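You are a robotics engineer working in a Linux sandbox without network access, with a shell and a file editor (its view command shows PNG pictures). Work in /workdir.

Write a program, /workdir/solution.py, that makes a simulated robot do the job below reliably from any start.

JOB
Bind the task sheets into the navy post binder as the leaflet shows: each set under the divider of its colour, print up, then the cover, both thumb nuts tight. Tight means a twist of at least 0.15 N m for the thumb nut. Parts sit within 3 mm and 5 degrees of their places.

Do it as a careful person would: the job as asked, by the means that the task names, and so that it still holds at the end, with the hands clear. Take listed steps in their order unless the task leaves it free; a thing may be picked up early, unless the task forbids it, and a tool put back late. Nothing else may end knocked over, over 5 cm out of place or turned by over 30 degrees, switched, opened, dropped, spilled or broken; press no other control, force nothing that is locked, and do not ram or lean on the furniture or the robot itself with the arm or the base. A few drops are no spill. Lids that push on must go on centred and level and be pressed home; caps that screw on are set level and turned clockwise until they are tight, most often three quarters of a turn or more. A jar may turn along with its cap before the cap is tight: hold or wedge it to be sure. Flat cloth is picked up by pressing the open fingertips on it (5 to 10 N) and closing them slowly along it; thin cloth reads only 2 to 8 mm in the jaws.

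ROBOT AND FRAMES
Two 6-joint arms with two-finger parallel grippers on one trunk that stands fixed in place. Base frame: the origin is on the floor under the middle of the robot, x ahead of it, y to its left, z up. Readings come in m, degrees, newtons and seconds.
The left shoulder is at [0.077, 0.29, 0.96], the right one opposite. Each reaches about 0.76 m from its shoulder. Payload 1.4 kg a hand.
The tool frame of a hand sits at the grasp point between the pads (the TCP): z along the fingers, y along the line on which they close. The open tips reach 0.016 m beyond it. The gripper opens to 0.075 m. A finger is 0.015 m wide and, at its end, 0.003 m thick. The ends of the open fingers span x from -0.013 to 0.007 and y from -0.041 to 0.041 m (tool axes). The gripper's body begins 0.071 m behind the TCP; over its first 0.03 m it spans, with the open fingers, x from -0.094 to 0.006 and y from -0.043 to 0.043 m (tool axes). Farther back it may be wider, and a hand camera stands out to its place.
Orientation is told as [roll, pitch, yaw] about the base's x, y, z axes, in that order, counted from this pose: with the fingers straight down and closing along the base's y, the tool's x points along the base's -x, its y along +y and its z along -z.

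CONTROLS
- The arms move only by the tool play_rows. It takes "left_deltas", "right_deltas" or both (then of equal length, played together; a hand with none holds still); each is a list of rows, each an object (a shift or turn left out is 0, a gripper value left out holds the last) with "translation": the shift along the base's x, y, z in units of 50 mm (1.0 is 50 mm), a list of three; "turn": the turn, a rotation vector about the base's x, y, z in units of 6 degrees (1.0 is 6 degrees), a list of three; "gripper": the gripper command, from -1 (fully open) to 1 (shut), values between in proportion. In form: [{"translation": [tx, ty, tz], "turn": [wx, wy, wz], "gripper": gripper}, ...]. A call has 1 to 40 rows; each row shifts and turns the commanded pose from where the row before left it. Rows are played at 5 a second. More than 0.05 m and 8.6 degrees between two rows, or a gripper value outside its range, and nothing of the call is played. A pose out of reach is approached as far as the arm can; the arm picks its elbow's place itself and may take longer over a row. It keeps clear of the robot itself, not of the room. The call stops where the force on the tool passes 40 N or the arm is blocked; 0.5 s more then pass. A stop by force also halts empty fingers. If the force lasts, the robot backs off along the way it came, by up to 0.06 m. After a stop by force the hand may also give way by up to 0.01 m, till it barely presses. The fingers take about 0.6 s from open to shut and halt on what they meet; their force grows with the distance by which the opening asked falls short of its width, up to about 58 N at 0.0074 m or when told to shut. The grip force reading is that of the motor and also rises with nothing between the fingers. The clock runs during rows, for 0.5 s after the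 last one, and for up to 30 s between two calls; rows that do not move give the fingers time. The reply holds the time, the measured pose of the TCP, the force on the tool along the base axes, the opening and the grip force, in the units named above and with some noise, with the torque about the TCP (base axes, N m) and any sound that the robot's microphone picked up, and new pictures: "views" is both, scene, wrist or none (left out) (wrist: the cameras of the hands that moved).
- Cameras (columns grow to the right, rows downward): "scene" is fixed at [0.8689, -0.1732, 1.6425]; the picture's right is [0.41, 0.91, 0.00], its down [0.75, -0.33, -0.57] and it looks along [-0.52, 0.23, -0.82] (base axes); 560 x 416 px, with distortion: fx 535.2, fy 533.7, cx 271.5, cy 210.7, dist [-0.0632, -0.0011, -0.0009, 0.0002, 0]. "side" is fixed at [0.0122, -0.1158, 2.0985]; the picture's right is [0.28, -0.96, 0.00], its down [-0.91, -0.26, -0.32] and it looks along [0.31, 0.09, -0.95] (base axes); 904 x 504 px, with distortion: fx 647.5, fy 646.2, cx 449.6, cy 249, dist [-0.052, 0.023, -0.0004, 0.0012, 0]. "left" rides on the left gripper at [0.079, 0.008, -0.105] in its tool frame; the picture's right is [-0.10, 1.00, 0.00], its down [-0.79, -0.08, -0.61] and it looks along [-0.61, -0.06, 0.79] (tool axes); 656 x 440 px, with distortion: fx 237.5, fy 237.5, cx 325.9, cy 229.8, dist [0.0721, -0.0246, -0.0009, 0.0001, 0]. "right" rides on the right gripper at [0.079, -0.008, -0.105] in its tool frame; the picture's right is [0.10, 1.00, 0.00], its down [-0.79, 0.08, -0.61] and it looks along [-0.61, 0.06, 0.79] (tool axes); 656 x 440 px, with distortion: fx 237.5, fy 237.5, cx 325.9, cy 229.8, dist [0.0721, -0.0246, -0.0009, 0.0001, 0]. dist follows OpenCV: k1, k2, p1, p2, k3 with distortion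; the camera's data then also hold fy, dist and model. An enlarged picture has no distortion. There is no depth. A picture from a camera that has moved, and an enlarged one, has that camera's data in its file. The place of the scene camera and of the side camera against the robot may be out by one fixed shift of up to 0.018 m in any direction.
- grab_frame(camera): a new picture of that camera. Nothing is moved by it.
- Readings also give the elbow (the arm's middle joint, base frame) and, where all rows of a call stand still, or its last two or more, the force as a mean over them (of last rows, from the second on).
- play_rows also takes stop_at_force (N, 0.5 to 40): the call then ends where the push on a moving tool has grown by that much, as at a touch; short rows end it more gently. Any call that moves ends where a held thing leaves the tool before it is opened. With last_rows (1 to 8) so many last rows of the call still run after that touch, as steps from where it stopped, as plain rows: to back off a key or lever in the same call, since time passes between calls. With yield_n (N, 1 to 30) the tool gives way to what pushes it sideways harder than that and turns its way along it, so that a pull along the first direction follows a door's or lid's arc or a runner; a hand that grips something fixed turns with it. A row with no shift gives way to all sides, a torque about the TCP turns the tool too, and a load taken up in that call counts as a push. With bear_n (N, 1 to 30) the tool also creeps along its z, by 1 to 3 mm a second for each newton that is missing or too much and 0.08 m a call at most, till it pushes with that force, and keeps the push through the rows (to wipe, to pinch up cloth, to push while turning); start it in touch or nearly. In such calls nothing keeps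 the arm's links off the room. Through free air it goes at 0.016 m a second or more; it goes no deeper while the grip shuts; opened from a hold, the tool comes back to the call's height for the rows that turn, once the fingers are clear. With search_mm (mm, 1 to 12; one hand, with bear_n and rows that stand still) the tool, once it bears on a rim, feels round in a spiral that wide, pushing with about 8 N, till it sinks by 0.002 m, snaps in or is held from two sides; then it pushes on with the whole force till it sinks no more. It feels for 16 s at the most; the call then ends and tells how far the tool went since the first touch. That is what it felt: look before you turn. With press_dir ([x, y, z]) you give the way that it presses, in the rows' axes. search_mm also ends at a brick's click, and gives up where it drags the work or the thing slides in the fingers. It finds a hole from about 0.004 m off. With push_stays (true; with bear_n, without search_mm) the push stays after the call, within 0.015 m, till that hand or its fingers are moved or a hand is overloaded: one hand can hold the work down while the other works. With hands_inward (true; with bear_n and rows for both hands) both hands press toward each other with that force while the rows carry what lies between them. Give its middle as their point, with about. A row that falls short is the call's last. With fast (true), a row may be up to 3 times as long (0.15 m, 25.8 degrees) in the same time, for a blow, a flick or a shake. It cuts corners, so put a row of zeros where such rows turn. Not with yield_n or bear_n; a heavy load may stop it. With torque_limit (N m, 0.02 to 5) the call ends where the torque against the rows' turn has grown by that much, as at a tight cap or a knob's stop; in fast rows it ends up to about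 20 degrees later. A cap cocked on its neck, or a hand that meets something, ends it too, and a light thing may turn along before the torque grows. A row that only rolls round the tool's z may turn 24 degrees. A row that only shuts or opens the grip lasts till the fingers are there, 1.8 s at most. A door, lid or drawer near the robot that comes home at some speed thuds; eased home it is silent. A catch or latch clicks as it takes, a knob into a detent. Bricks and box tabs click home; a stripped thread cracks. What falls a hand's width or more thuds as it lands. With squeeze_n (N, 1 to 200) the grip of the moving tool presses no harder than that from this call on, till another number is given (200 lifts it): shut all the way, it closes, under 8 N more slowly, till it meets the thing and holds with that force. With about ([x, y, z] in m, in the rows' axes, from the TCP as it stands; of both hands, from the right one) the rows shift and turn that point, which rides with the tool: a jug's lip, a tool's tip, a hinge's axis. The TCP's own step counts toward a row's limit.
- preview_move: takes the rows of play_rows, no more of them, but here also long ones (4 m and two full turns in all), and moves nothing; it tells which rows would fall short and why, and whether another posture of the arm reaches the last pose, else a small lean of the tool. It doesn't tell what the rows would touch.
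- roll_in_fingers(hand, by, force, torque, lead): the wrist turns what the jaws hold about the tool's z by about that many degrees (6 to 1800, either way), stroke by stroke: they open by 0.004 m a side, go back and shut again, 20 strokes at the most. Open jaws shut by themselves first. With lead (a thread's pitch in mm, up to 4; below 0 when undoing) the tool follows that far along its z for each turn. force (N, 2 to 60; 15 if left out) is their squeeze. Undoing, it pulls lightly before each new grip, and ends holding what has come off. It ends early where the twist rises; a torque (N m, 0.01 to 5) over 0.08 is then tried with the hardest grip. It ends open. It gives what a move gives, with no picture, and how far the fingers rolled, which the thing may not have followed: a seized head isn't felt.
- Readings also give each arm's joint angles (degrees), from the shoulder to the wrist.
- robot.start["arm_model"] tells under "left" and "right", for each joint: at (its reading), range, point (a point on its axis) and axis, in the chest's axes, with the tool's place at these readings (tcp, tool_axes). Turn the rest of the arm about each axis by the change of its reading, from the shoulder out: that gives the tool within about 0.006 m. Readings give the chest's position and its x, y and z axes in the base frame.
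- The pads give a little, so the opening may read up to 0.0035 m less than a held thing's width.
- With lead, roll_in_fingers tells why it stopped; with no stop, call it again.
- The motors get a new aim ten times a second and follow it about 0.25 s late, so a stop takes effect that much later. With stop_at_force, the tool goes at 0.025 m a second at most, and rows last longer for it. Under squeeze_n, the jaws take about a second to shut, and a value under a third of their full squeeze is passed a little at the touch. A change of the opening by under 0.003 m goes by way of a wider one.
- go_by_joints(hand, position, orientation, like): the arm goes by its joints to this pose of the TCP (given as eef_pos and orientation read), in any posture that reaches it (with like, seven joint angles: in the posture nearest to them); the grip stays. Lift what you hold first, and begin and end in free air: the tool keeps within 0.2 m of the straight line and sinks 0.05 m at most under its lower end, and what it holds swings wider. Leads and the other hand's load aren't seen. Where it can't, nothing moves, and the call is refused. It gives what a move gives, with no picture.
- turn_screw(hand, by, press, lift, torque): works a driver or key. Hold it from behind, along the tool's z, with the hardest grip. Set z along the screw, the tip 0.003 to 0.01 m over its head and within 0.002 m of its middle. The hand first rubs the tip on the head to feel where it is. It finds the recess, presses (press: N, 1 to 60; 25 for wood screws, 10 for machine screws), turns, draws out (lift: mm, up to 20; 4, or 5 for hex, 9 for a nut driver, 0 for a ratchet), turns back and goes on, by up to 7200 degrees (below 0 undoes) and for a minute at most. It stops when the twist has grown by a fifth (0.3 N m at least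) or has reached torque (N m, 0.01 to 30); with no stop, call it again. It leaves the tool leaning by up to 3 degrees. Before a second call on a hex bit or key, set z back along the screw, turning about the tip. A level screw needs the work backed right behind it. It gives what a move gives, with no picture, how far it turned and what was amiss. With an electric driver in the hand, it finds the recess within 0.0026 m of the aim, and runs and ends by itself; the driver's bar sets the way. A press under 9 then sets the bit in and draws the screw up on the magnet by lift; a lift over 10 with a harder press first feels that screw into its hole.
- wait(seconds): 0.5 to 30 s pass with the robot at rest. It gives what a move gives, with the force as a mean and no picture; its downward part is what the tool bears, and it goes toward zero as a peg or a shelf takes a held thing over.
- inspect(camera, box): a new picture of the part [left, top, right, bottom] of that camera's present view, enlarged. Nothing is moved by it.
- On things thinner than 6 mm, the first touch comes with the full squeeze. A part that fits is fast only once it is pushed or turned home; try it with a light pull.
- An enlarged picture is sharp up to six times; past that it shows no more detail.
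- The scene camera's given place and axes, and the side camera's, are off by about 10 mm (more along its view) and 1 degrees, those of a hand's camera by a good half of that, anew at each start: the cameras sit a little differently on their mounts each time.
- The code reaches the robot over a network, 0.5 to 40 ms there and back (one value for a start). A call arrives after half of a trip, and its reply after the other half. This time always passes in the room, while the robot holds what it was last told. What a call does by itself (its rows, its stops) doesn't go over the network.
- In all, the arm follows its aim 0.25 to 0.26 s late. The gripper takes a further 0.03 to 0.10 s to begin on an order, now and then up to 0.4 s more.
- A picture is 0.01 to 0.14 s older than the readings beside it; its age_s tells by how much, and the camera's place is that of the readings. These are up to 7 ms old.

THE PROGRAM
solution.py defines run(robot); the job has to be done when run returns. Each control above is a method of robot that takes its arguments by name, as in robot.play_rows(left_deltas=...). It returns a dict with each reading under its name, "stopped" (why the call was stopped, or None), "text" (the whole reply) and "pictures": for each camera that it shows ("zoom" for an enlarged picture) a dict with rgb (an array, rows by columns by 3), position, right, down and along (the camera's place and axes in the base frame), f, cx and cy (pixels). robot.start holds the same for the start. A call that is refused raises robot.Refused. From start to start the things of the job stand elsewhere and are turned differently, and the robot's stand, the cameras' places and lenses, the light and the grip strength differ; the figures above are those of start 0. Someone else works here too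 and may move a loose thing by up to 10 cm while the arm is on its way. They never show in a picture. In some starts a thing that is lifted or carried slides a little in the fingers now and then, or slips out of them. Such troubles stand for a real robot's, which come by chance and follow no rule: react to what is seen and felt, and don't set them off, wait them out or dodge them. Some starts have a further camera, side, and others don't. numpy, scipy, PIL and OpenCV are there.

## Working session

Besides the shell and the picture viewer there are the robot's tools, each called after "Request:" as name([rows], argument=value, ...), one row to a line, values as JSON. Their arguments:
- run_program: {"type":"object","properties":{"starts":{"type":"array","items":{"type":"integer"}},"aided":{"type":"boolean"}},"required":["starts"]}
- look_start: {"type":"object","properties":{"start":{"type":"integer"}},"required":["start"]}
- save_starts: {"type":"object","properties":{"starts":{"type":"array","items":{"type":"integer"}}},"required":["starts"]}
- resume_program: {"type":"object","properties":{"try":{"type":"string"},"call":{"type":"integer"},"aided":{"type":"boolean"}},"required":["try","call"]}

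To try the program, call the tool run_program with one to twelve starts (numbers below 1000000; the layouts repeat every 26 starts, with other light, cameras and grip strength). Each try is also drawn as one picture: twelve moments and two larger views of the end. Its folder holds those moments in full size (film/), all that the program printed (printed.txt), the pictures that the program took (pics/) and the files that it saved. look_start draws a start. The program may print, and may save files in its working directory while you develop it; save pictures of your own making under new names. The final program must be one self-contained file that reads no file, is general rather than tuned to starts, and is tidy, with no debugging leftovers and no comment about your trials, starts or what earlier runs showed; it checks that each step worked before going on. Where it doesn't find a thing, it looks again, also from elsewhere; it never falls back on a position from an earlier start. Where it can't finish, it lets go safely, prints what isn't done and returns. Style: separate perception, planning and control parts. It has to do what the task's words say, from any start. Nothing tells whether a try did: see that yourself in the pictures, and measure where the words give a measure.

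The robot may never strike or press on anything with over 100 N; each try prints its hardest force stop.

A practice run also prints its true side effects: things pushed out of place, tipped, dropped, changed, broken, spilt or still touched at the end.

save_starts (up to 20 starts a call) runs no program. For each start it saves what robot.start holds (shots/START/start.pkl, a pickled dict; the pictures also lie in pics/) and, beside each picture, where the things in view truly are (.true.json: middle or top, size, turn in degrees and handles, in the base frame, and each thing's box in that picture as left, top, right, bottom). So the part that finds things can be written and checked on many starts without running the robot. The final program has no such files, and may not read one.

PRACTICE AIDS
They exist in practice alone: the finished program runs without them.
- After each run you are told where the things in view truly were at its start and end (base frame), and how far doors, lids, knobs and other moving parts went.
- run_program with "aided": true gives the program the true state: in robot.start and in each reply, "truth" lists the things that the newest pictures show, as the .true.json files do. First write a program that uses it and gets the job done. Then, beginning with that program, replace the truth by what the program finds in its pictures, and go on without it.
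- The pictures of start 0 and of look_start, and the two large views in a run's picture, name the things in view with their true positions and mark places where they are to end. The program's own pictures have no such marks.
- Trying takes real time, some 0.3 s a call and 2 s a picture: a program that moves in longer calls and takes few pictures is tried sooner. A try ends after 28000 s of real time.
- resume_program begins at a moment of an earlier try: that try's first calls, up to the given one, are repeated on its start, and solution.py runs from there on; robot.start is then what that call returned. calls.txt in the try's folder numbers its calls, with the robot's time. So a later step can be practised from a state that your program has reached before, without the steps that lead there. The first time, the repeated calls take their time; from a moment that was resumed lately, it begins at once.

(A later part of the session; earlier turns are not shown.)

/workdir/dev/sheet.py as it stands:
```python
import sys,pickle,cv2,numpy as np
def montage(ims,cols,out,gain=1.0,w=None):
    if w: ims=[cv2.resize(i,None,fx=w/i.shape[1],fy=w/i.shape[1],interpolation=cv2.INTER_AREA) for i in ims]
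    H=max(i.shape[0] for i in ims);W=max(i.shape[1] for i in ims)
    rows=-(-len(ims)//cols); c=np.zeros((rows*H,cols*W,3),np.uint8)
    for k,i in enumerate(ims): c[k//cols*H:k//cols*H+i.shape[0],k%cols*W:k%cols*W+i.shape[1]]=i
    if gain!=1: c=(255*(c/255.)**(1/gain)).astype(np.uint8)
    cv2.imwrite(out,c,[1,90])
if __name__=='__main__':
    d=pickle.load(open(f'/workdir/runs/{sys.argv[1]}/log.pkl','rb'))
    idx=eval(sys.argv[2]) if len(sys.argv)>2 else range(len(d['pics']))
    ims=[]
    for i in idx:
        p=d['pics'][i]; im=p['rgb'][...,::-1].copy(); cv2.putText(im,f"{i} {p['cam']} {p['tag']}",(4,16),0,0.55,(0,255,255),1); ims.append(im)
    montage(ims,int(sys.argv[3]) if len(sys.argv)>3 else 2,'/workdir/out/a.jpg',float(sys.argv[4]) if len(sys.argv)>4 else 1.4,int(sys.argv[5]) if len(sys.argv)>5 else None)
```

```bash
cd /workdir/dev; cat src/30_vision.py src/40_search.py
```

```text
# =============================================================================================
# Perception
# =============================================================================================

# Tints as (log red/green, log blue/green) against the desk's wood, with their tolerance.
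TINTS = {
    "wood": (0.0, 0.0, 0.11),
    "grey": (-0.08, 0.29, 0.13),
    "steel": (-0.06, 0.25, 0.13),
    "navy": (-0.31, 0.73, 0.22),
    "blue": (-0.58, 0.53, 0.22),
    "pale blue": (-0.20, 0.42, 0.17),
    "pink": (0.58, 0.43, 0.22),
    "pale pink": (0.14, 0.36, 0.16),
    "yellow": (0.22, -0.85, 0.35),
    "pale yellow": (-0.04, -0.13, 0.15),
}


class Picture:
    """A hand camera's picture. Points are given in the camera's frame."""

    def __init__(self, data, wood=(0.0, 0.0)):
        self.focal = np.array([data["f"], data.get("fy", data["f"])])
        self.centre = np.array([data["cx"], data["cy"]])
        self.distortion = np.array(data.get("dist", np.zeros(5)), float)
        self.size = np.array(data["rgb"].shape[1::-1])
        self.rgb = data["rgb"].astype(np.float32)
        self.wood = np.array(wood, np.float32)

    def project(self, points):
        flat = points[..., :2] / np.maximum(points[..., 2:], 1e-3)
        if self.distortion.any():
            k1, k2, p1, p2, _ = self.distortion
            x, y = flat[..., 0], flat[..., 1]
            r2 = np.minimum(x * x + y * y, 3.2)
            scale = 1 + k1 * r2 + k2 * r2 * r2
            flat = np.stack([x * scale + 2 * p1 * x * y + p2 * (r2 + 2 * x * x),
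                             y * scale + p1 * (r2 + 2 * y * y) + 2 * p2 * x * y], -1)
        return flat * self.focal + self.centre

    def contains(self, pixels, border=3):
        return ((pixels >= border) & (pixels <= self.size - 1 - border)).all(-1)

    def colours(self, pixels):
        flat = pixels.reshape(-1, 2).astype(np.float32)
        padded = np.pad(flat, ((0, -len(flat) % 1024), (0, 0))).reshape(-1, 1024, 2)
        values = cv2.remap(self.rgb, padded, None, cv2.INTER_LINEAR, borderMode=cv2.BORDER_REPLICATE)
        return values.reshape(-1, 3)[:len(flat)].reshape(pixels.shape[:-1] + (3,))

    def tint(self, colours):
        logs = np.log(colours + 6)
        return logs[..., ::2] - logs[..., 1:2] - self.wood

    def likeness(self, colours, tint):
        """From 0 to 1: how well colours match a tint (two numbers and a tolerance)."""
        tint = np.asarray(tint, np.float32)
        return np.exp(-0.5 * np.square(self.tint(colours) - tint[..., :2]).sum(-1) / tint[..., 2] ** 2)


class Edges:
    """Points on a thing's visible edges, with what is needed to find them in a picture."""

    def __init__(self):
        self.runs = []

    def add(self, points, tangents, outward, colour=None, weight=1.0):
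        """One edge. With a colour, that colour is expected inside of it and not outside."""
        count = len(points)
        tint = TINTS[colour] if colour else (0, 0, 1e3)
        self.runs.append([points] + [np.broadcast_to(v, (count, 3)) for v in (tangents, outward, tint)]
                         + [np.full(count, weight), np.full(count, len(self.runs))])
        return self

    def add_line(self, start, end, outward, colour=None, weight=1.0, spacing=2.5 * MM):
        count = int(np.linalg.norm(end - start) / spacing)
        if count >= 2:
            self.add(start + np.outer((np.arange(count) + 0.5) / count, end - start), unit(end - start),
                     outward, colour, weight)

    def add_box(self, box, eye, colour, pose=np.eye(4), creases=0.5):
        low, high = box
        local_eye = move(inverse(pose), eye)
        for axis in range(3):
            a, b = (axis + 1) % 3, (axis + 2) % 3
            for side_a, side_b in itertools.product((0, 1), repeat=2):
                start = low.copy()
                start[a], start[b] = box[side_a][a], box[side_b][b]
                end = start.copy()
                end[axis] = high[axis]
                normals = np.eye(3)[[a, b]] * np.array([[2 * side_a - 1], [2 * side_b - 1]])
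                facing = normals @ (local_eye - start) > 0
                outward = pose[:3, :3] @ normals.sum(0)
                if facing.sum() == 1:
                    self.add_line(move(pose, start), move(pose, end), outward, colour)
                elif facing.all() and creases:
                    self.add_line(move(pose, start), move(pose, end), outward, None, creases)
        return self

    def add_circle(self, centre, radius, colour=None, hole=False, weight=1.0, count=32, keep=None):
        angles = np.arange(count) * 2 * np.pi / count
        radial = np.c_[np.cos(angles), np.sin(angles), np.zeros(count)]
        radial = radial if keep is None else radial[keep(radial)]
        return self.add(centre + radius * radial, np.cross([0, 0, 1], radial), -radial if hole else radial,
                        colour, weight)

    def add_cylinder(self, axis, radius, foot, top, eye, weight=1.0, count=8):
        """The two flanks of an upright cylinder and the near half of its foot."""
        near = unit((eye - axis) * [1, 1, 0])
        angle = np.arccos(min(1.0, radius / np.linalg.norm((eye - axis)[:2])))
        for side in (-angle, angle):
            outward = move(turn(0, 0, side), near)
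            heights = np.outer(foot + (top - foot) * (np.arange(count) + 0.5) / count, [0, 0, 1])
            self.add(axis + radius * outward + heights, np.array([0.0, 0.0, 1.0]), outward, None, weight)
        return self.add_circle(axis + [0, 0, foot], radius, weight=weight, count=3 * count,
                               keep=lambda radial: radial @ near > np.cos(angle) + 0.2)

    def arrays(self):
        return [np.concatenate(column) for column in zip(*self.runs)]


@dataclass
class Screen:
    """What may hide things from a camera, in the camera's frame."""
    boxes: list      # (pose, (low, high))
    centres: np.ndarray = ()
    radii: np.ndarray = ()

    def hides(self, points, own_boxes=()):
        hidden = np.zeros(len(points), bool)
        for pose, (low, high) in list(self.boxes) + list(own_boxes):
            back = inverse(pose)
            eye = back[:3, 3]
            way = move(back, points) - eye
            way = np.where(np.abs(way) < 1e-9, 1e-9, way)
            first, last = (low - eye) / way, (high - eye) / way
            enter, leave = np.minimum(first, last).max(1), np.maximum(first, last).min(1)
            hidden |= (enter < leave) & (enter < 1) & (leave > 0)
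        if len(self.radii):
            ranges = np.linalg.norm(points, axis=1)
            along = np.clip((points / ranges[:, None]) @ self.centres.T, 0, ranges[:, None])
            hidden |= (np.square(self.centres).sum(1) - along ** 2 < self.radii ** 2).any(1)
        return hidden


class Probe:
    """The colours across each visible edge point of a thing at a guessed pose, in one picture."""

    def __init__(self, picture, shape, pose, screen, reach):
        edges, boxes = shape(inverse(pose)[:3, 3])
        points, tangents, outward, tints, weights, runs = edges.arrays()
        seen = move(pose, points)
        across = unit(np.cross(seen, tangents @ pose[:3, :3].T))
        across *= np.sign((across * (outward @ pose[:3, :3].T)).sum(1))[:, None]
        pixels = picture.project(seen)
        keep = (seen[:, 2] > 0.02) & picture.contains(pixels, 5)
        beside = seen + 0.4 * MM * across - 0.6 * MM * unit(seen)
        keep[keep] = ~screen.hides(beside[keep], [(pose @ at, box) for at, box in boxes])
        points, pixels, self.runs = points[keep], pixels[keep], runs[keep]
        self.points, self.pixels, self.weights = points, pixels, weights[keep]
        self.count = len(points)
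        if not self.count:
            return
        along = unit(picture.project(move(pose, points + 1e-4 * tangents[keep])) - pixels)
        normals = along[:, ::-1] * [1, -1]
        normals *= np.sign((normals * (picture.project((seen + 1e-4 * across)[keep]) - pixels)).sum(1))[:, None]
        self.normals = normals
        self.jacobian = np.stack([((picture.project(move(pose @ to_pose(step), points)) - pixels) * normals).sum(1)
                                  for step in 1e-5 * np.eye(6)], 1) / 1e-5
        self.reach = reach
        offsets = np.arange(-reach - 3, reach + 4)
        line = pixels[:, None] + offsets[:, None] * normals[:, None]
        colours = np.mean([picture.colours(line + s * along[:, None]) for s in (-1.2, 0, 1.2)], 0)
        slope = gaussian_filter1d(colours, 0.9, axis=1, order=1)
        self.slope = np.linalg.norm(slope, axis=2)[:, 3:-3]
        contrast = np.linalg.norm(slope / (gaussian_filter1d(colours, 2.0, axis=1) + 25), axis=2)[:, 3:-3]
        like = picture.likeness(gaussian_filter1d(colours, 0.7, axis=1), tints[keep][:, None])
        fitting = np.where(tints[keep][:, 2:] > 1, 0.6,
                           0.2 + 0.4 * like[:, 1:-5] + 0.4 * np.clip(2 * (like[:, 1:-5] - like[:, 5:-1]), -0.4, 1))
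        peak = self.slope >= np.maximum(np.roll(self.slope, 1, 1), np.roll(self.slope, -1, 1))
        peak &= picture.contains(line[:, 3:-3], 1)
        peak[:, [0, -1]] = False
        self.peaks = peak * fitting * contrast ** 2 / (contrast ** 2 + 0.06 ** 2)

    def nearest(self, expected, window):
        """For each point the best edge near the expected offset: its offset and its strength."""
        offsets = np.arange(-self.reach, self.reach + 1)
        best = (self.peaks * np.exp(-0.5 * ((offsets - expected[:, None]) / window) ** 2)).argmax(1)
        best, rows = np.clip(best, 1, 2 * self.reach - 1), np.arange(self.count)
        before, at, after = (self.slope[rows, best + i] for i in (-1, 0, 1))
        fraction = np.clip(0.5 * (after - before) / np.maximum(2 * at - before - after, 1e-6), -0.5, 0.5)
        return offsets[best] + fraction, self.peaks[rows, best]


@dataclass
class Fit:
    pose: np.ndarray
    information: np.ndarray
    share: float = 0.0      # of the edge points in view that lie on an edge in the picture
    count: int = 0
    strength: float = 0.0   # the same share, with faint edges counting less


def search_edges(probes, covariance, rng):
    """The pose step that puts the most edge points on edges: an annealed random search."""
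    root = np.linalg.cholesky(covariance + 1e-14 * np.eye(6))
    chosen = [rng.permutation(probe.count)[:500 // len(probes)] for probe in probes]
    slopes = np.vstack([probe.jacobian[rows] for probe, rows in zip(probes, chosen)]) @ root
    peaks = np.vstack([probe.peaks[rows] * probe.weights[rows, None] for probe, rows in zip(probes, chosen)])
    reach, rows = probes[0].reach, np.arange(len(peaks))
    typical = np.sqrt(np.square(slopes).sum(1).mean())
    swarm, blur = rng.normal(size=(2500, 6)), max(1.0, typical / 2.5)
    for _ in range(9):
        offsets = np.arange(-reach, reach + 1)
        bell = np.exp(-0.5 * ((offsets[:, None] - offsets) / blur) ** 2)
        field = np.pad((peaks[:, :, None] * bell).max(1), ((0, 0), (1, 1)))
        at = np.clip(np.rint(swarm @ slopes.T).astype(int) + reach + 1, 0, 2 * reach + 2)
        score = field[rows, at].mean(1) - 0.0015 * np.square(swarm).sum(1)
        elite = swarm[np.argsort(-score)[:60]]
        pairs = rng.integers(0, len(elite), (3, 900))
        swarm = np.vstack([elite, elite[pairs[0] // 2] + 0.55 * (elite[pairs[1]] - elite[pairs[2]])])
        blur = max(0.9, blur * 0.75)
    return root @ elite[0]


def fit_shape(pictures, shape, guess, covariance, screen):
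    """The pose of a shape in a camera's frame, from pictures taken at one place."""
    rng = np.random.default_rng(0)
    pose, prior = guess, np.linalg.inv(covariance + 1e-14 * np.eye(6))

    def probe_all(reach):
        return [p for p in (Probe(picture, shape, pose, screen, reach) for picture in pictures) if p.count >= 6]

    for scale in (1.0, 0.15):
        probes = probe_all(4)
        if not probes:
            return Fit(guess, np.zeros((6, 6)))
        widest = max(np.sqrt(np.percentile(((p.jacobian @ covariance) * p.jacobian).sum(1), 85)) for p in probes)
        if scale * widest > 0.7:
            probes = probe_all(int(np.clip(2.5 * scale * widest + 3, 5, 60)))
            pose = pose @ to_pose(search_edges(probes, covariance * scale ** 2, rng))
    for window in (2.0, 1.2):
        probes = probe_all(6)
        if not probes:
            return Fit(guess, np.zeros((6, 6)))
        jacobian, step = np.vstack([p.jacobian for p in probes]), np.zeros(6)
        weights = np.concatenate([p.weights * np.minimum(1, 14 / np.bincount(p.runs)[p.runs]) for p in probes])
        for _ in range(5):
            found, strength = map(np.concatenate, zip(*(p.nearest(p.jacobian @ step, window) for p in probes)))
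            miss = found - jacobian @ step
            trust = weights * np.minimum(1, strength / 0.3) / (1 + (miss / (0.5 * window)) ** 2) ** 2 / 0.45 ** 2
            information = jacobian.T @ (jacobian * trust[:, None])
            step = np.linalg.solve(information + prior,
                                   jacobian.T @ (trust * found) - prior @ to_step(inverse(guess) @ pose))
        pose = pose @ to_pose(step)
    hit = (np.abs(found - jacobian @ step) < 1.2) & (strength > 0.06)
    weights = np.concatenate([p.weights for p in probes])
    return Fit(pose, information, np.average(hit, weights=weights), len(hit),
               np.average(hit * np.minimum(1, strength / 0.35), weights=weights))


# Corners of a finger's outline, in the tool's frame with the gripper shut.
FINGER = np.array([[4.6, 0, 16], [-8.5, 0, 16], [6.2, 1.9, 14.5], [6.9, 6.3, -13.3], [7.4, 23.7, -56.2],
                   [-45.1, 1.1, -31]]) * MM


def finger_shape(opening):
    def shape(_):
        edges = Edges()
        for side in (-1, 1):
            points = (FINGER + [0, opening / 2, 0]) * [1, side, 1]
            for a, b, outward, spacing in ((2, 3, (0, side, 0), 2), (3, 4, (0, side, 0), 2), (0, 2, (1, 0, 1), 0.8),
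                                           (0, 1, (0, 0, 1), 1.5), (1, 5, (-1, 0, 0), 3)):
                edges.add_line(points[a], points[b], np.array(outward, float), spacing=spacing * MM)
        return edges, []
    return shape


def binder_shape(count, plate=True, posts=True):
    """The binder with so many sheets in it: the plate's outline and the tips of the posts."""
    def shape(eye):
        edges = Edges().add_box(PLATE, eye, "navy", creases=0) if plate else Edges()
        for post in POSTS if posts else ():
            edges.add_cylinder(post, POST_RADIUS, THREAD_FOOT, POST_TOP - 2 * MM, eye, weight=2)
            edges.add_circle(post + [0, 0, POST_TOP], TIP_RADIUS, count=12)
        boxes = [(bound_pose(i), box) for i in range(count) for box in SHEETS[i].boxes]
        return edges, boxes
    return shape


def sheet_shape(sheet):
    def shape(eye):
        edges = Edges()
        for box in sheet.boxes:
            edges.add_box(box, eye, sheet.colour)
        for post in POSTS:
            edges.add_circle(post + [0, 0, np.sign(eye[2]) * sheet.thickness / 2], HOLE_RADIUS, hole=True)
        return edges, [(np.eye(4), box) for box in sheet.boxes]
    return shape


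def bound_shape(index):
    """The top sheet in the binder. Its near edges are left out, as they merge with those of the sheets below."""
    sheet, binder = SHEETS[index], inverse(bound_pose(index))
    top = sheet.thickness / 2

    def shape(eye):
        edges = Edges()
        for box in sheet.boxes:
            rim = corners(box)[[1, 5, 7, 3]]
            for start, end in zip(rim, np.roll(rim, -1, 0)):
                outward = np.cross(unit(end - start), [0, 0, 1])
                if (eye - start) @ outward < 0:
                    edges.add_line(start, end, outward + [0, 0, 1], sheet.colour)
        for post in POSTS:
            edges.add_circle(post + [0, 0, top], HOLE_RADIUS, sheet.colour, hole=True, weight=2)
        if sheet is SHEETS[-1]:
            edges.add_box(PLATE, eye, "navy", binder, creases=0)
        return edges, [(np.eye(4), box) for box in sheet.boxes] + [(binder, POST_BOX + post) for post in POSTS]
    return shape


def nut_shape(eye):
    top, waist = NUT_HEIGHT / 2, NUT_HEIGHT / 2 - NUT_WHEEL
    near, far = (top, waist) if eye[2] > 0 else (waist, top)
    edges = Edges().add_circle(np.array([0, 0, near]), NUT_FACE, "steel", weight=2, count=48)
    edges.add_circle(np.array([0, 0, np.sign(eye[2]) * top]), NUT_BORE, hole=True, weight=2, count=24)
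    if eye[2] <= 0:
        edges.add_circle(np.array([0, 0, -top]), NUT_HUB, count=24)
    return edges.add_cylinder(np.zeros(3), NUT_FACE, far, near, eye, weight=0.6), []


def sorter_shape(sheets):
    def shape(eye):
        edges = Edges().add_box(SORTER_BASE, eye, "grey", creases=0)
        boxes = [(sheet.in_sorter, box) for sheet in sheets for box in sheet.boxes]
        for sheet in sheets:
            for box in sheet.boxes:
                edges.add_box(box, eye, sheet.colour, sheet.in_sorter)
        return edges, boxes + [(np.eye(4), SORTER_WALLS), (np.eye(4), SORTER_BASE)]
    return shape


WOOD_TINT = np.array([0.03, -0.23])


def desk_tint(picture, camera):
    """The tint of the desk's wood as this camera shows it: the commonest one near the usual."""
    seen = move(inverse(camera), grid(np.arange(0.25, 0.6, 0.006), np.arange(-0.4, 0.6, 0.006), [DESK_Z]))
    pixels = picture.project(seen)
    tints = picture.tint(picture.colours(pixels[picture.contains(pixels) & (seen[:, 2] > 0.05)])) + picture.wood
    tint = WOOD_TINT
    for width in np.geomspace(0.14, 0.04, 12):
        weights = np.exp(-0.5 * np.square(tints - tint).sum(1) / width ** 2)
        tint = (weights @ tints + 1e-3 * tint) / (weights.sum() + 1e-3)
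    return tint


class Paint:
    """Coloured points on the faces of a thing, and in rings round its outline.

    Parts are (pose, box, colour). Rings are (box, margin, colour, weight); a weight below zero
    says that the colour is not to be there.
    """

    def __init__(self, parts, rings, hollow=(), spacing=0.03):
        self.boxes = [(pose, box) for pose, box, _ in parts] + [(np.eye(4), box) for box in hollow]
        rows = []
        for (pose, (low, high), colour), axis, side in itertools.product(parts, range(3), (0, 1)):
            counts = np.where(np.arange(3) == axis, 1, np.rint((high - low) / spacing + 0.2)).astype(int)
            points = low + (high - low) * grid(*[(np.arange(count) + 0.5) / max(count, 1) for count in counts])
            points[:, axis] = (low, high)[side][axis]
            normal = pose[:3, axis] * (2 * side - 1)
            rows += [(point + 0.5 * MM * normal, normal, colour, 1.0) for point in move(pose, points)]
        for (box, margin, colour, weight), side in itertools.product(rings, (0, 1)):
            normal = np.array([0.0, 0.0, 2 * side - 1])
            rows += [(np.r_[point, box[side][2]] + 0.5 * MM * normal, normal, colour, weight)
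                     for point in outline(box, margin)]
        self.points, self.normals, colours, self.weights = map(np.array, zip(*rows))
        self.colours, self.kinds = np.unique(colours, return_inverse=True)

    def exposure(self, eye):
        """How much of each point shows to an eye in the thing's frame."""
        facing = (unit(eye - self.points) * self.normals).sum(1)
        shown = facing > 0
        to_eye = shift(*-eye)
        shown[shown] = ~Screen([(to_eye @ pose, box) for pose, box in self.boxes]).hides(self.points[shown] - eye)
        return self.weights * facing * shown


def search_paint(picture, camera, screen, paint, poses, sigmas, rounds=5):
    """The pose, from among and around the given ones, at which a thing's colours fit a picture best: (score, pose)."""
    blurred = cv2.GaussianBlur(picture.rgb, (0, 0), 1.2)
    maps = np.array([2 * np.sqrt(picture.likeness(blurred, TINTS[colour])) - 1 for colour in paint.colours])
    back, exposures, rng = inverse(camera), {}, np.random.default_rng(0)

    def score(pose, screened):
        eye = move(inverse(pose), camera[:3, 3])
        cell = tuple(np.rint(12 * unit(eye)))
        if cell not in exposures:
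            exposures[cell] = paint.exposure(eye)
        shown = np.flatnonzero(exposures[cell])
        seen, weights = move(back @ pose, paint.points[shown]), exposures[cell][shown]
        pixels = picture.project(seen)
        inside = picture.contains(pixels, 1) & (seen[:, 2] > 0.05)
        if screened:
            inside &= ~screen.hides(seen)
        columns, rows = np.rint(pixels[inside]).astype(int).T
        return weights[inside] @ maps[paint.kinds[shown][inside], rows, columns] / (np.abs(weights).sum() + 5)

    best = sorted(poses, key=lambda pose: -score(pose, False))[:40]
    best = sorted(((score(pose, True), pose) for pose in best), key=lambda pair: -pair[0])[:12]
    for scale in 0.7 ** np.linspace(0, 2 + 0.4 * rounds, rounds):
        tries = [pose @ to_pose(scale * sigmas * rng.normal(size=6)) for _, pose in best for _ in range(6)]
        best = sorted(best + [(score(pose, True), pose) for pose in tries], key=lambda pair: -pair[0])[:12]
    return best[0]


def sorter_paint(sheets):
    parts = [(sheet.in_sorter, sheet.body, sheet.colour) for sheet in sheets] + [(np.eye(4), SORTER_BASE, "grey")]
    return Paint(parts, [(SORTER_BASE, 0.012, "wood", 0.6)], [SORTER_WALLS])


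def binder_paint(count):
    """The binder with so many sheets in it, about the middle of its plate."""
    back = inverse(PLATE_MIDDLE)
    parts = [(back, PLATE, "navy")] + [(back @ bound_pose(i), SHEETS[i].body, SHEETS[i].colour) for i in range(count)][-1:]
    return Paint(parts, [(move(back, PLATE), 0.012, "wood", 0.6)], spacing=0.025)


def sheet_paint(sheet):
    """A sheet about its middle."""
    box = move(inverse(sheet.middle), sheet.body)
    rings = [(box, side * margin, sheet.colour, -side) for side in (-1, 1) for margin in (0.003, 0.01)]
    return Paint([(np.eye(4), box, sheet.colour)], rings, spacing=0.05)


def print_share(picture, sheet, pose, screen):
    """The part of a sheet's face that shows sharp marks. The pose is in the camera's frame."""
    xs, ys = np.arange(0.012, sheet.fore - 0.006, MM), np.arange(-0.098, 0.098, MM)
    seen = move(pose, grid(xs, ys, [0.0]))
    pixels = picture.project(seen)
    shown = (picture.contains(pixels) & ~screen.hides(seen)).reshape(len(xs), len(ys))
    shown = cv2.erode(shown.astype(np.uint8), np.ones((15, 15), np.uint8)) > 0
    light = np.log(picture.colours(pixels).mean(1) + 12).reshape(shown.shape)
    marks = np.abs(cv2.GaussianBlur(light, (0, 0), 1) - cv2.GaussianBlur(light, (0, 0), 3)) > 0.1
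    return (marks & shown).sum() / (shown.sum() + 1)


def from_above(picture, camera, xs, ys, height):
    """A picture laid flat on a level plane: its colours, and the plane's points in the camera's frame."""
    seen = move(inverse(camera), grid(xs, ys, [height])).reshape(len(xs), len(ys), 3)
    pixels = picture.project(seen)
    return picture.colours(pixels), seen, picture.contains(pixels) & (seen[..., 2] > 0.05)


def spot_nuts(picture, camera, screen, reach):
    """Places, the likeliest first, where a picture shows a steel disc with a hole: (score, point)."""
    cell, height = 1.25 * MM, DESK_Z + NUT_HEIGHT + 0.002
    xs, ys = (np.arange(low, high, cell) for low, high in zip(*reach))
    colours, seen, inside = from_above(picture, camera, xs, ys, height)
    colours = cv2.GaussianBlur(colours, (0, 0), 0.7)
    look = np.dstack([2.5 * picture.tint(colours), np.log(colours.mean(2) + 12)]).astype(np.float32)

    def ring(radius):
        angles = np.arange(12) * np.pi / 6
        return [np.roll(look, tuple(np.rint(radius / cell * np.array([np.cos(a), np.sin(a)])).astype(int)), (0, 1))
                for a in angles]

    def differ(a, b):
        return np.linalg.norm(a - b, axis=-1)

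    face = ring(0.0068)
    mean = np.mean(face, 0)
    uneven = np.mean([differ(sample, mean) for sample in face], 0)
    hole = differ(look, mean)
    rim = np.mean([np.tanh(differ(outer, inner) / 0.35) for outer, inner in zip(ring(0.016), face)], 0)
    steel = np.exp(-0.5 * np.square(mean[..., :2] / 2.5 - TINTS["steel"][:2]).sum(-1) / 0.15 ** 2)
    score = (inside * steel * rim * hole ** 2 / (hole ** 2 + (1.5 * uneven + 0.1) ** 2)).astype(np.float32)
    peaks = np.argwhere((score > 0.2) & (score == cv2.dilate(score, np.ones((25, 25)))))
    if len(peaks):
        peaks = peaks[~screen.hides(seen[tuple(peaks.T)])]
    spots = [(score[i, j], np.array([xs[i], ys[j], height - NUT_HEIGHT / 2])) for i, j in peaks]
    return sorted(spots, key=lambda spot: -spot[0])


def nut_postures():
    """The ways in which a nut may lie, each with the height of its middle and a handicap."""
    postures = [(np.eye(4), NUT_HEIGHT / 2, 0.0), (turn(np.pi, 0, 0), NUT_HEIGHT / 2, 0.04)]
    for tilt, count, height in ((17, 4, 0.009), (39, 8, 0.010)):
        postures += [(turn(0, 0, 2 * np.pi * i / count) @ turn(0, tilt * DEG, 0), height, 0.04) for i in range(count)]
    return postures


def desk_span(picture, camera, screen, middle):
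    """x of the near and of the far end of the bare desk on either side of a given x; None where it is not seen."""
    xs, ys = np.arange(0.1, 0.8, 0.005), np.arange(-0.04, 0.54, 0.005)
    colours, seen, known = from_above(picture, camera, xs, ys, DESK_Z)
    known &= ~screen.hides(seen.reshape(-1, 3)).reshape(known.shape)
    other = (known & (picture.likeness(colours, TINTS["wood"]) < 0.3)).astype(np.float32)
    near = xs[(xs < middle - 0.04) & (other.sum(1) > 0.5 * known.sum(1) + 5)]
    far = xs[(xs > middle + 0.04) & (cv2.blur(other, (17, 9)) > 0.55).any(1)]
    return near.max() if len(near) else None, far.min() if len(far) else None
```

```bash
cd /workdir/dev; cat hook.py t_lib.py t_exp.py build.py ed.py bench.py; cat t3.py; ls /workdir /workdir/runs 2>/dev/null | head -80
```

```text
# ---- development only ----
import sys, os, pickle, time
np.set_printoptions(linewidth=200, suppress=True, precision=2)
def fmt(T): s = to_step(T); return np.r_[s[:3] * 1e3, s[3:] / DEG].round(1)
LOG = dict(n=0, truth={}, calls=0, clock=0.0, depth=0)
_print = print
def say(*a):
    with open('log.txt', 'a') as f: _print(f"{LOG['calls']:4d} {LOG['clock']:6.1f} " + ' ' * LOG['depth'], *a, file=f)
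def print(*a): _print(*a); say('PRINT', *a)
def overlay(pic, shape, pose, screen):
    im = (255 * (pic.rgb[..., ::-1] / 255.) ** (1 / 1.3)).astype(np.uint8).copy()
    p = Probe(pic, shape, pose, screen, 6)
    if p.count:
        f, s = p.nearest(np.zeros(p.count), 1.2)
        for u, ff, ss in zip(p.pixels, f, s):
            cv2.circle(im, tuple((u * 16).astype(int)), 9, (0, 255, 0) if abs(ff) < 1.2 and ss > 0.06 else (0, 0, 255), -1, cv2.LINE_AA, 4)
    return im
_fit, _measure = fit_shape, Eyes.measure
def fit_shape(pictures, shape, guess, cov, screen, *a, **k):
    f = _fit(pictures, shape, guess, cov, screen, *a, **k); LOG['last'] = (pictures, shape, guess, cov, screen, f); LOG.setdefault('first', (guess, cov)); return f
def pack(pictures): return [dict(rgb=p.rgb.astype(np.uint8), f=p.focal[0], fy=p.focal[1], cx=p.centre[0], cy=p.centre[1], dist=p.distortion) for p in pictures]
def state_of(scene):
    return (scene.__dict__ | {'belief': None, 'filed': [s.name for s in scene.filed], 'fallen': [s.name for s in scene.fallen]}, scene.belief.__dict__ | {'arms': None})
def measure(self, hand, name, *a, **k):
    LOG.pop('first', None); before = self.scene.pose(name, hand + ' camera'); state = pickle.dumps(state_of(self.scene))
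    seen = _measure(self, hand, name, *a, **k); pictures, shape, guess, cov, screen, f = LOG['last']; n = LOG['n'] = LOG['n'] + 1
    say(f'm{n} {hand} {name}: {bool(seen)} {f.share:.2f} {f.strength:.2f} {f.count} d', fmt(inverse(before) @ f.pose))
    os.makedirs('m', exist_ok=True)
    cv2.imwrite(f'm/{n}.jpg', np.hstack([np.pad(overlay(p, shape, f.pose, screen), ((0, 80), (0, 0), (0, 0)))[:440] for p in pictures]), [1, 85])
    if not seen or KEEP_ALL:
        pickle.dump(dict(hand=hand, name=name, pics=pack(pictures), wood=pictures[0].wood, guess=LOG['first'][0], cov=LOG['first'][1], screen=(screen.boxes, screen.centres, screen.radii), pose=f.pose, seen=seen, share=f.share, state=state), open(f'm/{n}.pkl', 'wb'))
    return seen
Eyes.measure = measure
KEEP_ALL = False
LIMIT = 1500
class Spy:
    def __init__(s, robot): s.robot = robot; s.start = robot.start; s.Refused = robot.Refused; s.note(robot.start)
    def note(s, r):
        LOG['clock'] = r.get('clock', LOG['clock']); LOG['reply'] = r if 'left_eef_pos' in r else LOG.get('reply')
        for t in r.get('truth') or []: LOG['truth'].setdefault(t['name'], []).append(t)
    def __getattr__(s, k):
        def call(**a):
            r = getattr(s.robot, k)(**a); LOG['calls'] += 1; s.note(r)
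            if LOG['clock'] > LIMIT: raise RuntimeError('limit')
            if r.get('stopped'): say('STOP', k, r['stopped'][:200])
            if r.get('sound'): say('SOUND', r['sound'])
            return r
        return call
def short(x): return tuple(map(short, x)) if isinstance(x, tuple) else round(float(x), 3) if isinstance(x, float) else 'pic' if isinstance(x, Picture) else getattr(x, 'name', None) or (np.round(x, 3).tolist() if isinstance(x, np.ndarray) and x.size <= 3 else '.' if isinstance(x, (np.ndarray, list)) else x)
def trace(cls, name, after=None):
    f = getattr(cls, name)
    def g(self, *a, **k):
        say('>', name, *map(short, a)); LOG['depth'] += 1
        try:
            r = f(self, *a, **k)
            if r is not None or after: say('=', short(r), after(self, *a) if after else '')
            return r
        except Trouble as t: say('!', t); raise
        finally: LOG['depth'] -= 1
    g.__name__ = name; setattr(cls, name, g)
for _n in [n for n in vars(Job) if not n.startswith('_') and n not in 'do persist rest undone hole_miss nut_miss steer see_binder see_held_nut see_holes see_screwed_nut'.split()]: trace(Job, _n)
for _n in 'find_sorter find_binder hint'.split(): trace(Eyes, _n)
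_find_nuts = Eyes.find_nuts
def find_nuts(self, *a, **k):
    for n in _find_nuts(self, *a, **k): say('found', n, fmt(self.scene.pose(n))[:3], 'tilt', round(np.arccos(self.scene.pose(n)[2, 2]) / DEG)); yield n
Eyes.find_nuts = find_nuts
trace(Eyes, 'desk')
trace(Hand, 'shut', lambda h, *a: f'{h.name} {h.opening * 1e3:.1f}')
_hole_miss, _nut_miss = Job.hole_miss, Job.nut_miss
def hole_miss(self, sheet): m = _hole_miss(self, sheet); say('holes', (m * 1e3).round(1).tolist(), 'F', LOG['reply']['right_ft_force']); return m
def nut_miss(self, name, post): m = _nut_miss(self, name, post); say('nut', (m * 1e3).round(1), 'F', LOG['reply']['left_ft_force'], 'T', LOG['reply']['left_wrist_torque']); return m
Job.hole_miss, Job.nut_miss = hole_miss, nut_miss
def snapshot(job, name):
    os.makedirs('snap', exist_ok=True)
    if not os.path.exists('snap/start.pkl'): pickle.dump(dict(job.eyes.robot.start), open('snap/start.pkl', 'wb'))
    pickle.dump((*state_of(job.scene), job.eyes.wood, {h: x.command for h, x in job.hands.items()}, LOG['calls'], LOG['n'], {k: v for k, v in job.__dict__.items() if k not in 'scene belief eyes hands left right'.split()}), open(f"snap/{LOG['calls']}.pkl", 'wb')); say('snap', name)
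def restore(robot, folder, call):
    sc, b, wood, hands, LOG['calls'], LOG['n'], more = pickle.load(open(f'{folder}/snap/{call}.pkl', 'rb')); now = robot.start; robot.start = pickle.load(open(f'{folder}/snap/start.pkl', 'rb')); job = Job(robot)
    job.belief.__dict__.update({k: v for k, v in b.items() if k != 'arms'}); job.scene.__dict__.update({k: v for k, v in sc.items() if k != 'belief'}); job.scene.filed = [s for s in SHEETS if s.name in sc['filed']]; job.scene.fallen = [s for s in SHEETS if s.name in sc.get('fallen', ())]; job.eyes.wood = wood; job.__dict__.update(more)
    for h, c in hands.items(): job.hands[h].command = c
    if 'left_eef_pos' in now: job.belief.take_readings(now)
    return job
def snapping(cls, name):
    f = getattr(cls, name)
    def g(self, *a, **k): snapshot(self, name); return f(self, *a, **k)
    g.__name__ = name; setattr(cls, name, g)
for _n in 'bind_sheet fasten tighten seat_nut finish'.split(): snapping(Job, _n)
_run = run
def run(robot):
    try: _run(Spy(robot))
    except Exception:
        import traceback; say(traceback.format_exc()); _print(traceback.format_exc().splitlines()[-1])
    _print('calls', LOG['calls'], 'clock', LOG['clock'])

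def truth(job,name,tag,hand='left'):
    LOG['truth'].pop(name,None); job.eyes.robot.grab_frame(camera='scene'); t=LOG['truth'].get(name,[{}])[-1]
    r=LOG['reply']; _print(tag,[t.get(k) for k in ('centre','yaw','tilt')],'open',r[hand+'_opening'],'F',r[hand+'_ft_force'],'grip',r[hand+'_grip_force'],'tip',(move(job.hands[hand].pose,[0.005,0,TIP_Z])*1e3).round(1))
def resume(robot,folder,call):
    job=restore(Spy(robot),'/workdir/runs/'+folder,call); job.left.rebase(); job.right.rebase(); return job
def see(job,sheet,point=None):
    eyes=job.eyes; job.look_at(job.left,eyes.hint(sheet.name) if point is None else point,distance=0.3); _print('found',eyes.find_fallen('left',sheet),fmt(job.scene.pose(sheet.name))); truth(job,sheet.name,'seen')
def pinch(job,sheet,hole,tilt):
    sc,eyes,L=job.scene,job.eyes,job.left; opening=0.016
    def pose(h,bias=0.0005): return sc.pose(sheet.name)@upright(*POSTS[hole]+[bias,0,sheet.thickness/2+h],np.pi/2,tilt*DEG)@shift(-0.005,opening/2+0.0015,-TIP_Z)
    L.open(opening); L.go_to(pose(0.04))
    for h in (0.012,0.004):
        pics=eyes.look('left',move(sc.pose(sheet.name),POSTS[hole]+grid([-0.02,0.02],[-0.02,0.02],[0,0.02])))
        _print(eyes.measure('left',sheet.name,sheet_shape(sheet),pics,share=0.5,count=60),fmt(sc.pose(sheet.name))); L.slide(pose(h))
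    L.settle(pose(0.002),within=0.4*MM,tries=6); truth(job,sheet.name,'over'); zoom=lambda:eyes.look('left',move(L.pose,grid([-0.015,0.015],[-0.02,0.02],[0.016])))
    L.slide(pose(-0.006),speed=0.02); truth(job,sheet.name,'down'); _print('in sheet',move(sc.pose('left',sheet.name),[0.005,-opening/2-0.0015,TIP_Z])*1e3); zoom()
    L.shut(); truth(job,sheet.name,'pinched'); zoom(); p=L.pose
    for h in (0.02,0.05,0.1):
        _print(L.try_slide(shift(0,0,h)@p,speed=0.03)); truth(job,sheet.name,'lifted')
    zoom()
    L.try_slide(shift(0,0,0.003)@p); L.open(opening); L.rise(0.05)
def run(robot):
    job=resume(robot,'019_start100',108); sc=job.scene; eyes=job.eyes; L=job.left; sheet=SHEETS[2]
    L.rise(0.05); see(job,sheet)
    pose=upright(*move(sc.pose(sheet.name)@sheet.middle,[0,0,sheet.thickness/2]),0)@shift(0,0,-TIP_Z)
    L.open(0.06); L.go_to(shift(0,0,0.04)@pose); L.slide(shift(0,0,0.004)@pose); L.settle(shift(0,0,0.004)@pose); L.slide(shift(0,0,-0.003)@pose,speed=0.02); truth(job,sheet.name,'pressed')
    L.slide(shift(-0.04,-0.1,-0.004)@L.pose,speed=0.05); truth(job,sheet.name,'dragged')
    L.rise(0.05); see(job,sheet,L.pose[:3,3]*[1,1,0]+[0,0,0.75]); snapshot(job,'flat')
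    pinch(job,sheet,0,35)
    see(job,sheet,(sc.pose(sheet.name)@sheet.middle)[:3,3])
import glob,sys
src=''.join(open(f).read() for f in sorted(glob.glob('/workdir/dev/src/[0-9]*.py')))
open('/workdir/dev/sol.py','w').write(src.rstrip()+'\n')
tail=''.join(open(f'/workdir/dev/{a}').read() for a in sys.argv[1:] if a!='final')
if len(sys.argv)>1: open('/workdir/solution.py','w').write(src.rstrip()+'\n'+('\n\n'+tail if tail else ''))
def sub(f,a,b):
    f='/workdir/dev/src/'+f; s=open(f).read(); assert s.count(a)==1,(f,a,s.count(a)); open(f,'w').write(s.replace(a,b))
def cut(f,a,b,new):
    """replace from the start of a up to (not including) b"""
    f='/workdir/dev/src/'+f; s=open(f).read(); assert s.count(a)==1,(f,a,s.count(a)); i=s.index(a); j=s.index(b,i+len(a)) if b else len(s); open(f,'w').write(s[:i]+new+s[j:])
from dbg import *
import os, re
import functools
@functools.cache
def pic_files(run):
    calls=[int(l.split()[0]) for l in open(f'{run}/calls.txt') if 'grab_frame' in l or 'inspect' in l]
    files=sorted((f for f in glob.glob(f'{run}/pics/*.png') if not os.path.basename(f).startswith('000_')),key=lambda f:int(os.path.basename(f).split('_')[0]))
    return dict(zip(calls,files))
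def pic_data(run,n):
    f=pic_files(run)[n]; d=json.load(open(f[:-4]+'.json')); d['rgb']=cv2.imread(f)[...,::-1].copy(); return f.split('_')[-1][:-4],d
class Replay:
    """Hands out the recorded pictures, from call n on."""
    def __init__(s,run,n=1,start=None): s.run=run; s.n=n; s.start=start or pickle.load(open(f'{run}/snap/start.pkl','rb'))
    def _next(s,**a): k,d=pic_data(s.run,s.n); s.n+=1; return {'pictures':{k:d}}
    grab_frame=inspect=_next
    class Refused(Exception): pass
def set_state(job,sc,b):
    job.belief.__dict__.update({k:v for k,v in b.items() if k!='arms'}); job.scene.__dict__.update({k:v for k,v in sc.items() if k!='belief'}); job.scene.filed=[s for s in SHEETS if s.name in sc['filed']]; job.scene.fallen=[s for s in SHEETS if s.name in sc.get('fallen',())]
def job_at(run,call):
    sc,b,wood,hands,_,_,more=pickle.load(open(f'{run}/snap/{call}.pkl','rb')); job=Job(Replay(run,call+1)); set_state(job,sc,b); job.eyes.wood=wood; return job
def snaps(run,name): return [int(l.split()[0]) for l in open(f'{run}/log.txt') if l.strip().endswith('snap '+name)]
def runs(p): return sorted(glob.glob(f'/workdir/runs/{p}*'))
from bench import *
run='/workdir/runs/024_start100'; n=snaps(run,'flat')[0]
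job=job_at(run,n); sc=job.scene; sheet=SHEETS[2]; sc.fallen=[]
sc.belief.place('sorter',on_desk(.42,0.0,0),lying(.001,.01)); sc.back=0.55
R=Room(sc,'right',opening=.034,alone=True); L=Room(sc,'left',opening=.034,alone=True)
G=edge_grasps(sheet,'left'); GR=edge_grasps(sheet,'right'); best={}
for x,y,z,yaw,pitch,roll in grid([.36,.42,.48],[-.05,.05,.15],[1.04,1.1,1.16],[-60,-80,-100,-120],[-20,0,20],np.r_[0,-30,-60,-90,180,150,120,90]):
    pose=shift(x,y,z)@turn(0,0,yaw*DEG)@turn(0,pitch*DEG,0)@turn(roll*DEG,0,0)@inverse(sheet.middle)
    ls=None
    for k in (0,2,3):
      gr=GR[k]; R.load=sheet_balls(sheet.body,inverse(gr)); e=R.ease([pose@gr,pose@gr@shift(0,0,-.07)])
      if e<0.2: continue
      ls=ls or {i:L.ease([pose@G[i],pose@G[i]@shift(0,0,-.07)]) for i in (0,2,3,4,5,10,13)}
      for i,f in ls.items():
        if min(e,f)>0.2: best.setdefault((k,i),[]).append((round(min(e,f),2),x,y,z,yaw,pitch,roll))
for i,b in sorted(best.items()): print(i,len(b),[np.array(x).round(2).tolist() for x in sorted(b)[::-1][:4]])
/workdir:
dev
out
pics
runs
shots
solution.py
start0

/workdir/runs:
003_start2
004_start2
005_start2
006_start13
006_start2
006_start7
007_start2
008_start2
009_start2
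010_start2
011_start2
012_start0
012_start13
012_start2
012_start5
013_start2
014_start2
015_start2
016_start2
017_start2
018_start27
018_start30
019_start100
019_start101
019_start102
019_start103
019_start104
019_start105
019_start106
019_start107
019_start108
019_start109
019_start110
019_start111
020_start112
020_start113
020_start114
020_start115
020_start116
020_start117
020_start118
020_start119
020_start120
020_start121
020_start122
020_start123
021_start100
022_start100
023_start100
024_start100
```

```bash
cd /workdir/dev; cat t2.py; cat dbg.py; grep -h "snap bind_sheet" -c /workdir/runs/020*/log.txt
```

```text
from bench import *
import time
run='/workdir/runs/024_start100'; n=snaps(run,'flat')[0]
job=job_at(run,n); sc=job.scene; sheet=SHEETS[2]
for h in HANDS: r=Room(sc,h); j=r.reach(REST[h]); print(h,j/DEG,r.slack(j)/DEG,r.clearance(j))
t=time.time(); print(edge_pick(sc,sheet),time.time()-t)
way=prop_way(sc,sheet); g,steps=pinch_stroke(sc,sheet,way); print(len(way),steps,fmt(g),time.time()-t)
room = Room(sc, "left", without=("desk", "binder", sheet.name), opening=FULL_OPENING, alone=True)
for post,side in itertools.product((0,1),(1,-1)):
    g=hole_pinch(sheet,post,side); print(post,side,''.join('.' if room.reach(p@g) is None else 'o' if room.reach(p@g,clearance=.006) is None else '#' for p in [sc.pose(sheet.name)]+way))
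for count in (0,2,6):
    sc.bound=count; H=stack_top(count); a=np.arcsin((POST_TOP-H)/0.108)
    P=sc.pose('binder')@shift(0,0,POST_TOP+.002)@turn(0,a,0)@shift(-.028,0,0)
    for flip in (0,1):
        sc.belief.place(sheet.name,P@turn(np.pi*flip,0,0),spread(.001,.01)); t=time.time(); p=edge_pick(sc,sheet); print(count,flip,p and (p.hand,fmt(p.grasp),p.opening),time.time()-t)
        sc.belief.place(sheet.name,inverse(p.grasp),spread(.001,.01),p.hand); sc.held[p.hand]=sheet.name; t=time.time()
        m=meeting(sc,sheet,p.hand); print('  meet',fmt(m[0]@sheet.middle),time.time()-t); sc.held[p.hand]=None
import sys; sys.path.insert(0,'/workdir/dev')
import numpy as np, cv2, pickle, json, glob
import sol
from sol import *
from sheet import montage
np.set_printoptions(linewidth=200,suppress=True,precision=2)
def fmt(T): s=to_step(T); return np.r_[s[:3]*1e3,s[3:]/DEG].round(2)
def overlay(pic,shape,pose,screen,scale=1,gain=1.4,im=None):
    if im is None:
        im=(255*(pic.rgb[...,::-1]/255.)**(1/gain)).astype(np.uint8); im=cv2.resize(im,None,fx=scale,fy=scale,interpolation=cv2.INTER_CUBIC)
    p=Probe(pic,shape,pose,screen,6)
    if p.count:
        f,s=p.nearest(np.zeros(p.count),1.2)
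        for u,ff,ss in zip(p.pixels,f,s):
            c=(0,255,0) if abs(ff)<1.2 and ss>0.06 else (0,0,255)
            cv2.circle(im,tuple(((u+0.5)*scale*16-8).astype(int)),10,c,-1,cv2.LINE_AA,4)
    return im
def true_binder(t):
    a=t['yaw']*DEG; c=(PLATE[0]+PLATE[1])/2
    return on_desk(t['centre'][0],t['centre'][1],a)@shift(-c[0],0,0)
def true_sorter(t): return on_desk(t['centre'][0],t['centre'][1],(t['yaw']+90)*DEG)
def truth_of(s):
    th={}
    for f in glob.glob(f'/workdir/shots/{s}/pics/*.true.json'):
        for t in json.load(open(f))['things']: th[(t['name'],tuple(t['centre']))]=t
    return list(th.values())
def named(L,n): return [t for t in L if t['name']==n]
def screen_of(B,hand,boxes=()):
    back=inverse(B.pose(hand+' camera')); C=[];R=[]
    for h in HANDS:
        c,r=B.balls(h,camera=h!=hand); C.append(move(back,c)); R.append(r+0.003)
    return Screen([(back@p,b) for p,b in boxes],np.vstack(C),np.concatenate(R))

from scipy.spatial import cKDTree
NOSCREEN=Screen([],np.zeros((0,3)),np.zeros(0))
def refine(entries,x0,sig,iters=6,windows=(3,2,1.5,1.2,1,1),verbose=True):
    """entries: dict(pic, shape=fn(x)->shape, pose=fn(x)->pose in camera, screen). Gauss-Newton on x."""
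    x=np.array(x0,float); x0=x.copy(); sig=np.array(sig,float)
    for it in range(iters):
        H=np.diag(1/sig**2); g=-(x-x0)/sig**2; tot=0;n=0;hit=0
        for e in entries:
            pose=e['pose'](x); sh=e['shape'](x); eye=inverse(pose)[:3,3]
            p=Probe(e['pic'],sh,pose,e.get('screen',NOSCREEN),10)
            if p.count<4: continue
            P0=sh(eye)[0].arrays()[0]; idx=cKDTree(P0).query(p.points)[1]
            w=windows[min(it,len(windows)-1)]; f,s=p.nearest(np.zeros(p.count),w)
            J=np.zeros((p.count,len(x)))
            for k in e.get('vars',range(len(x))):
                y=x.copy(); y[k]+=1e-6; P=e['shape'](y)(eye)[0].arrays()[0]
                if len(P)!=len(P0): continue
                J[:,k]=((e['pic'].project(move(e['pose'](y),P[idx]))-p.pixels)*p.normals).sum(1)/1e-6
            t=p.weights*np.minimum(1,s/0.3)/(1+(f/(0.6*w))**2)**2/0.5**2
            H+=J.T@(J*t[:,None]); g+=J.T@(t*f); n+=p.count; hit+=((abs(f)<1)&(s>0.06)).sum(); tot+=np.minimum(f**2,1).sum()
        x+=np.linalg.solve(H,g)
        if verbose: print(it,n,round(hit/n,3),round(np.sqrt(tot/n),3))
    return x,np.sqrt(np.diag(np.linalg.inv(H)))
def mount_of(p,r,h):
    axes=Rotation.from_matrix(np.c_[p['right'],p['down'],p['along']]).as_matrix()
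    return inverse(read_pose(r,h))@frame(axes,p['position'])
def start_of(s): return pickle.load(open(f'/workdir/shots/{s}/start.pkl','rb'))
def true_scene(s):
    sc=Scene(start_of(s)); tr=truth_of(s); B=sc.belief
    B.place('binder',true_binder(named(tr,'navy post binder')[0]),lying(.001,.01)); B.place('sorter',true_sorter(named(tr,'desk sorter')[0]),lying(.001,.01))
    for sh in SHEETS: B.place(sh.name,sh.in_sorter,spread(.001,.01),'sorter')
    for i,n in enumerate(named(tr,'thumb nut')): B.place(f'nut {i}',shift(*n['centre']),spread(.001,.01)); sc.nuts.append(f'nut {i}')
    lf=named(tr,'binder leaflet'); sc.back=lf[0]['centre'][0]-0.0965 if lf else sc.pose('sorter')[0,3]+0.16; sc.front=sc.back-0.315
    return sc
def load_m(run,n):
    d=pickle.load(open(glob.glob(f'/workdir/runs/{run}*')[0]+f'/m/{n}.pkl','rb')); d['P']=[Picture(p,d['wood']) for p in d['pics']]; d['S']=Screen(*d['screen']); return d
def crop(pic,pose,centre,rad,pts=None,size=380,gain=1.5):
    c=pic.project(move(pose,np.array(centre,float))); r=rad*pic.focal[0]/move(pose,np.array(centre,float))[2]; k=size/2/r
    M=np.array([[k,0,size/2-k*c[0]],[0,k,size/2-k*c[1]]]); im=cv2.warpAffine((255*(pic.rgb[...,::-1]/255.)**(1/gain)).astype(np.uint8),M,(size,size),flags=cv2.INTER_CUBIC)
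    if pts is not None:
        for u in pic.project(move(pose,pts)): cv2.circle(im,tuple(((M@np.r_[u,1])*16).astype(int)),14,(0,0,255),-1,cv2.LINE_AA,4)
    return im
def ring(c,r,n=24): a=np.arange(n)*2*np.pi/n; return np.array(c)+r*np.c_[np.cos(a),np.sin(a),0*a]
7
10
8
7
7
11
7
6
7
7
8
5
```

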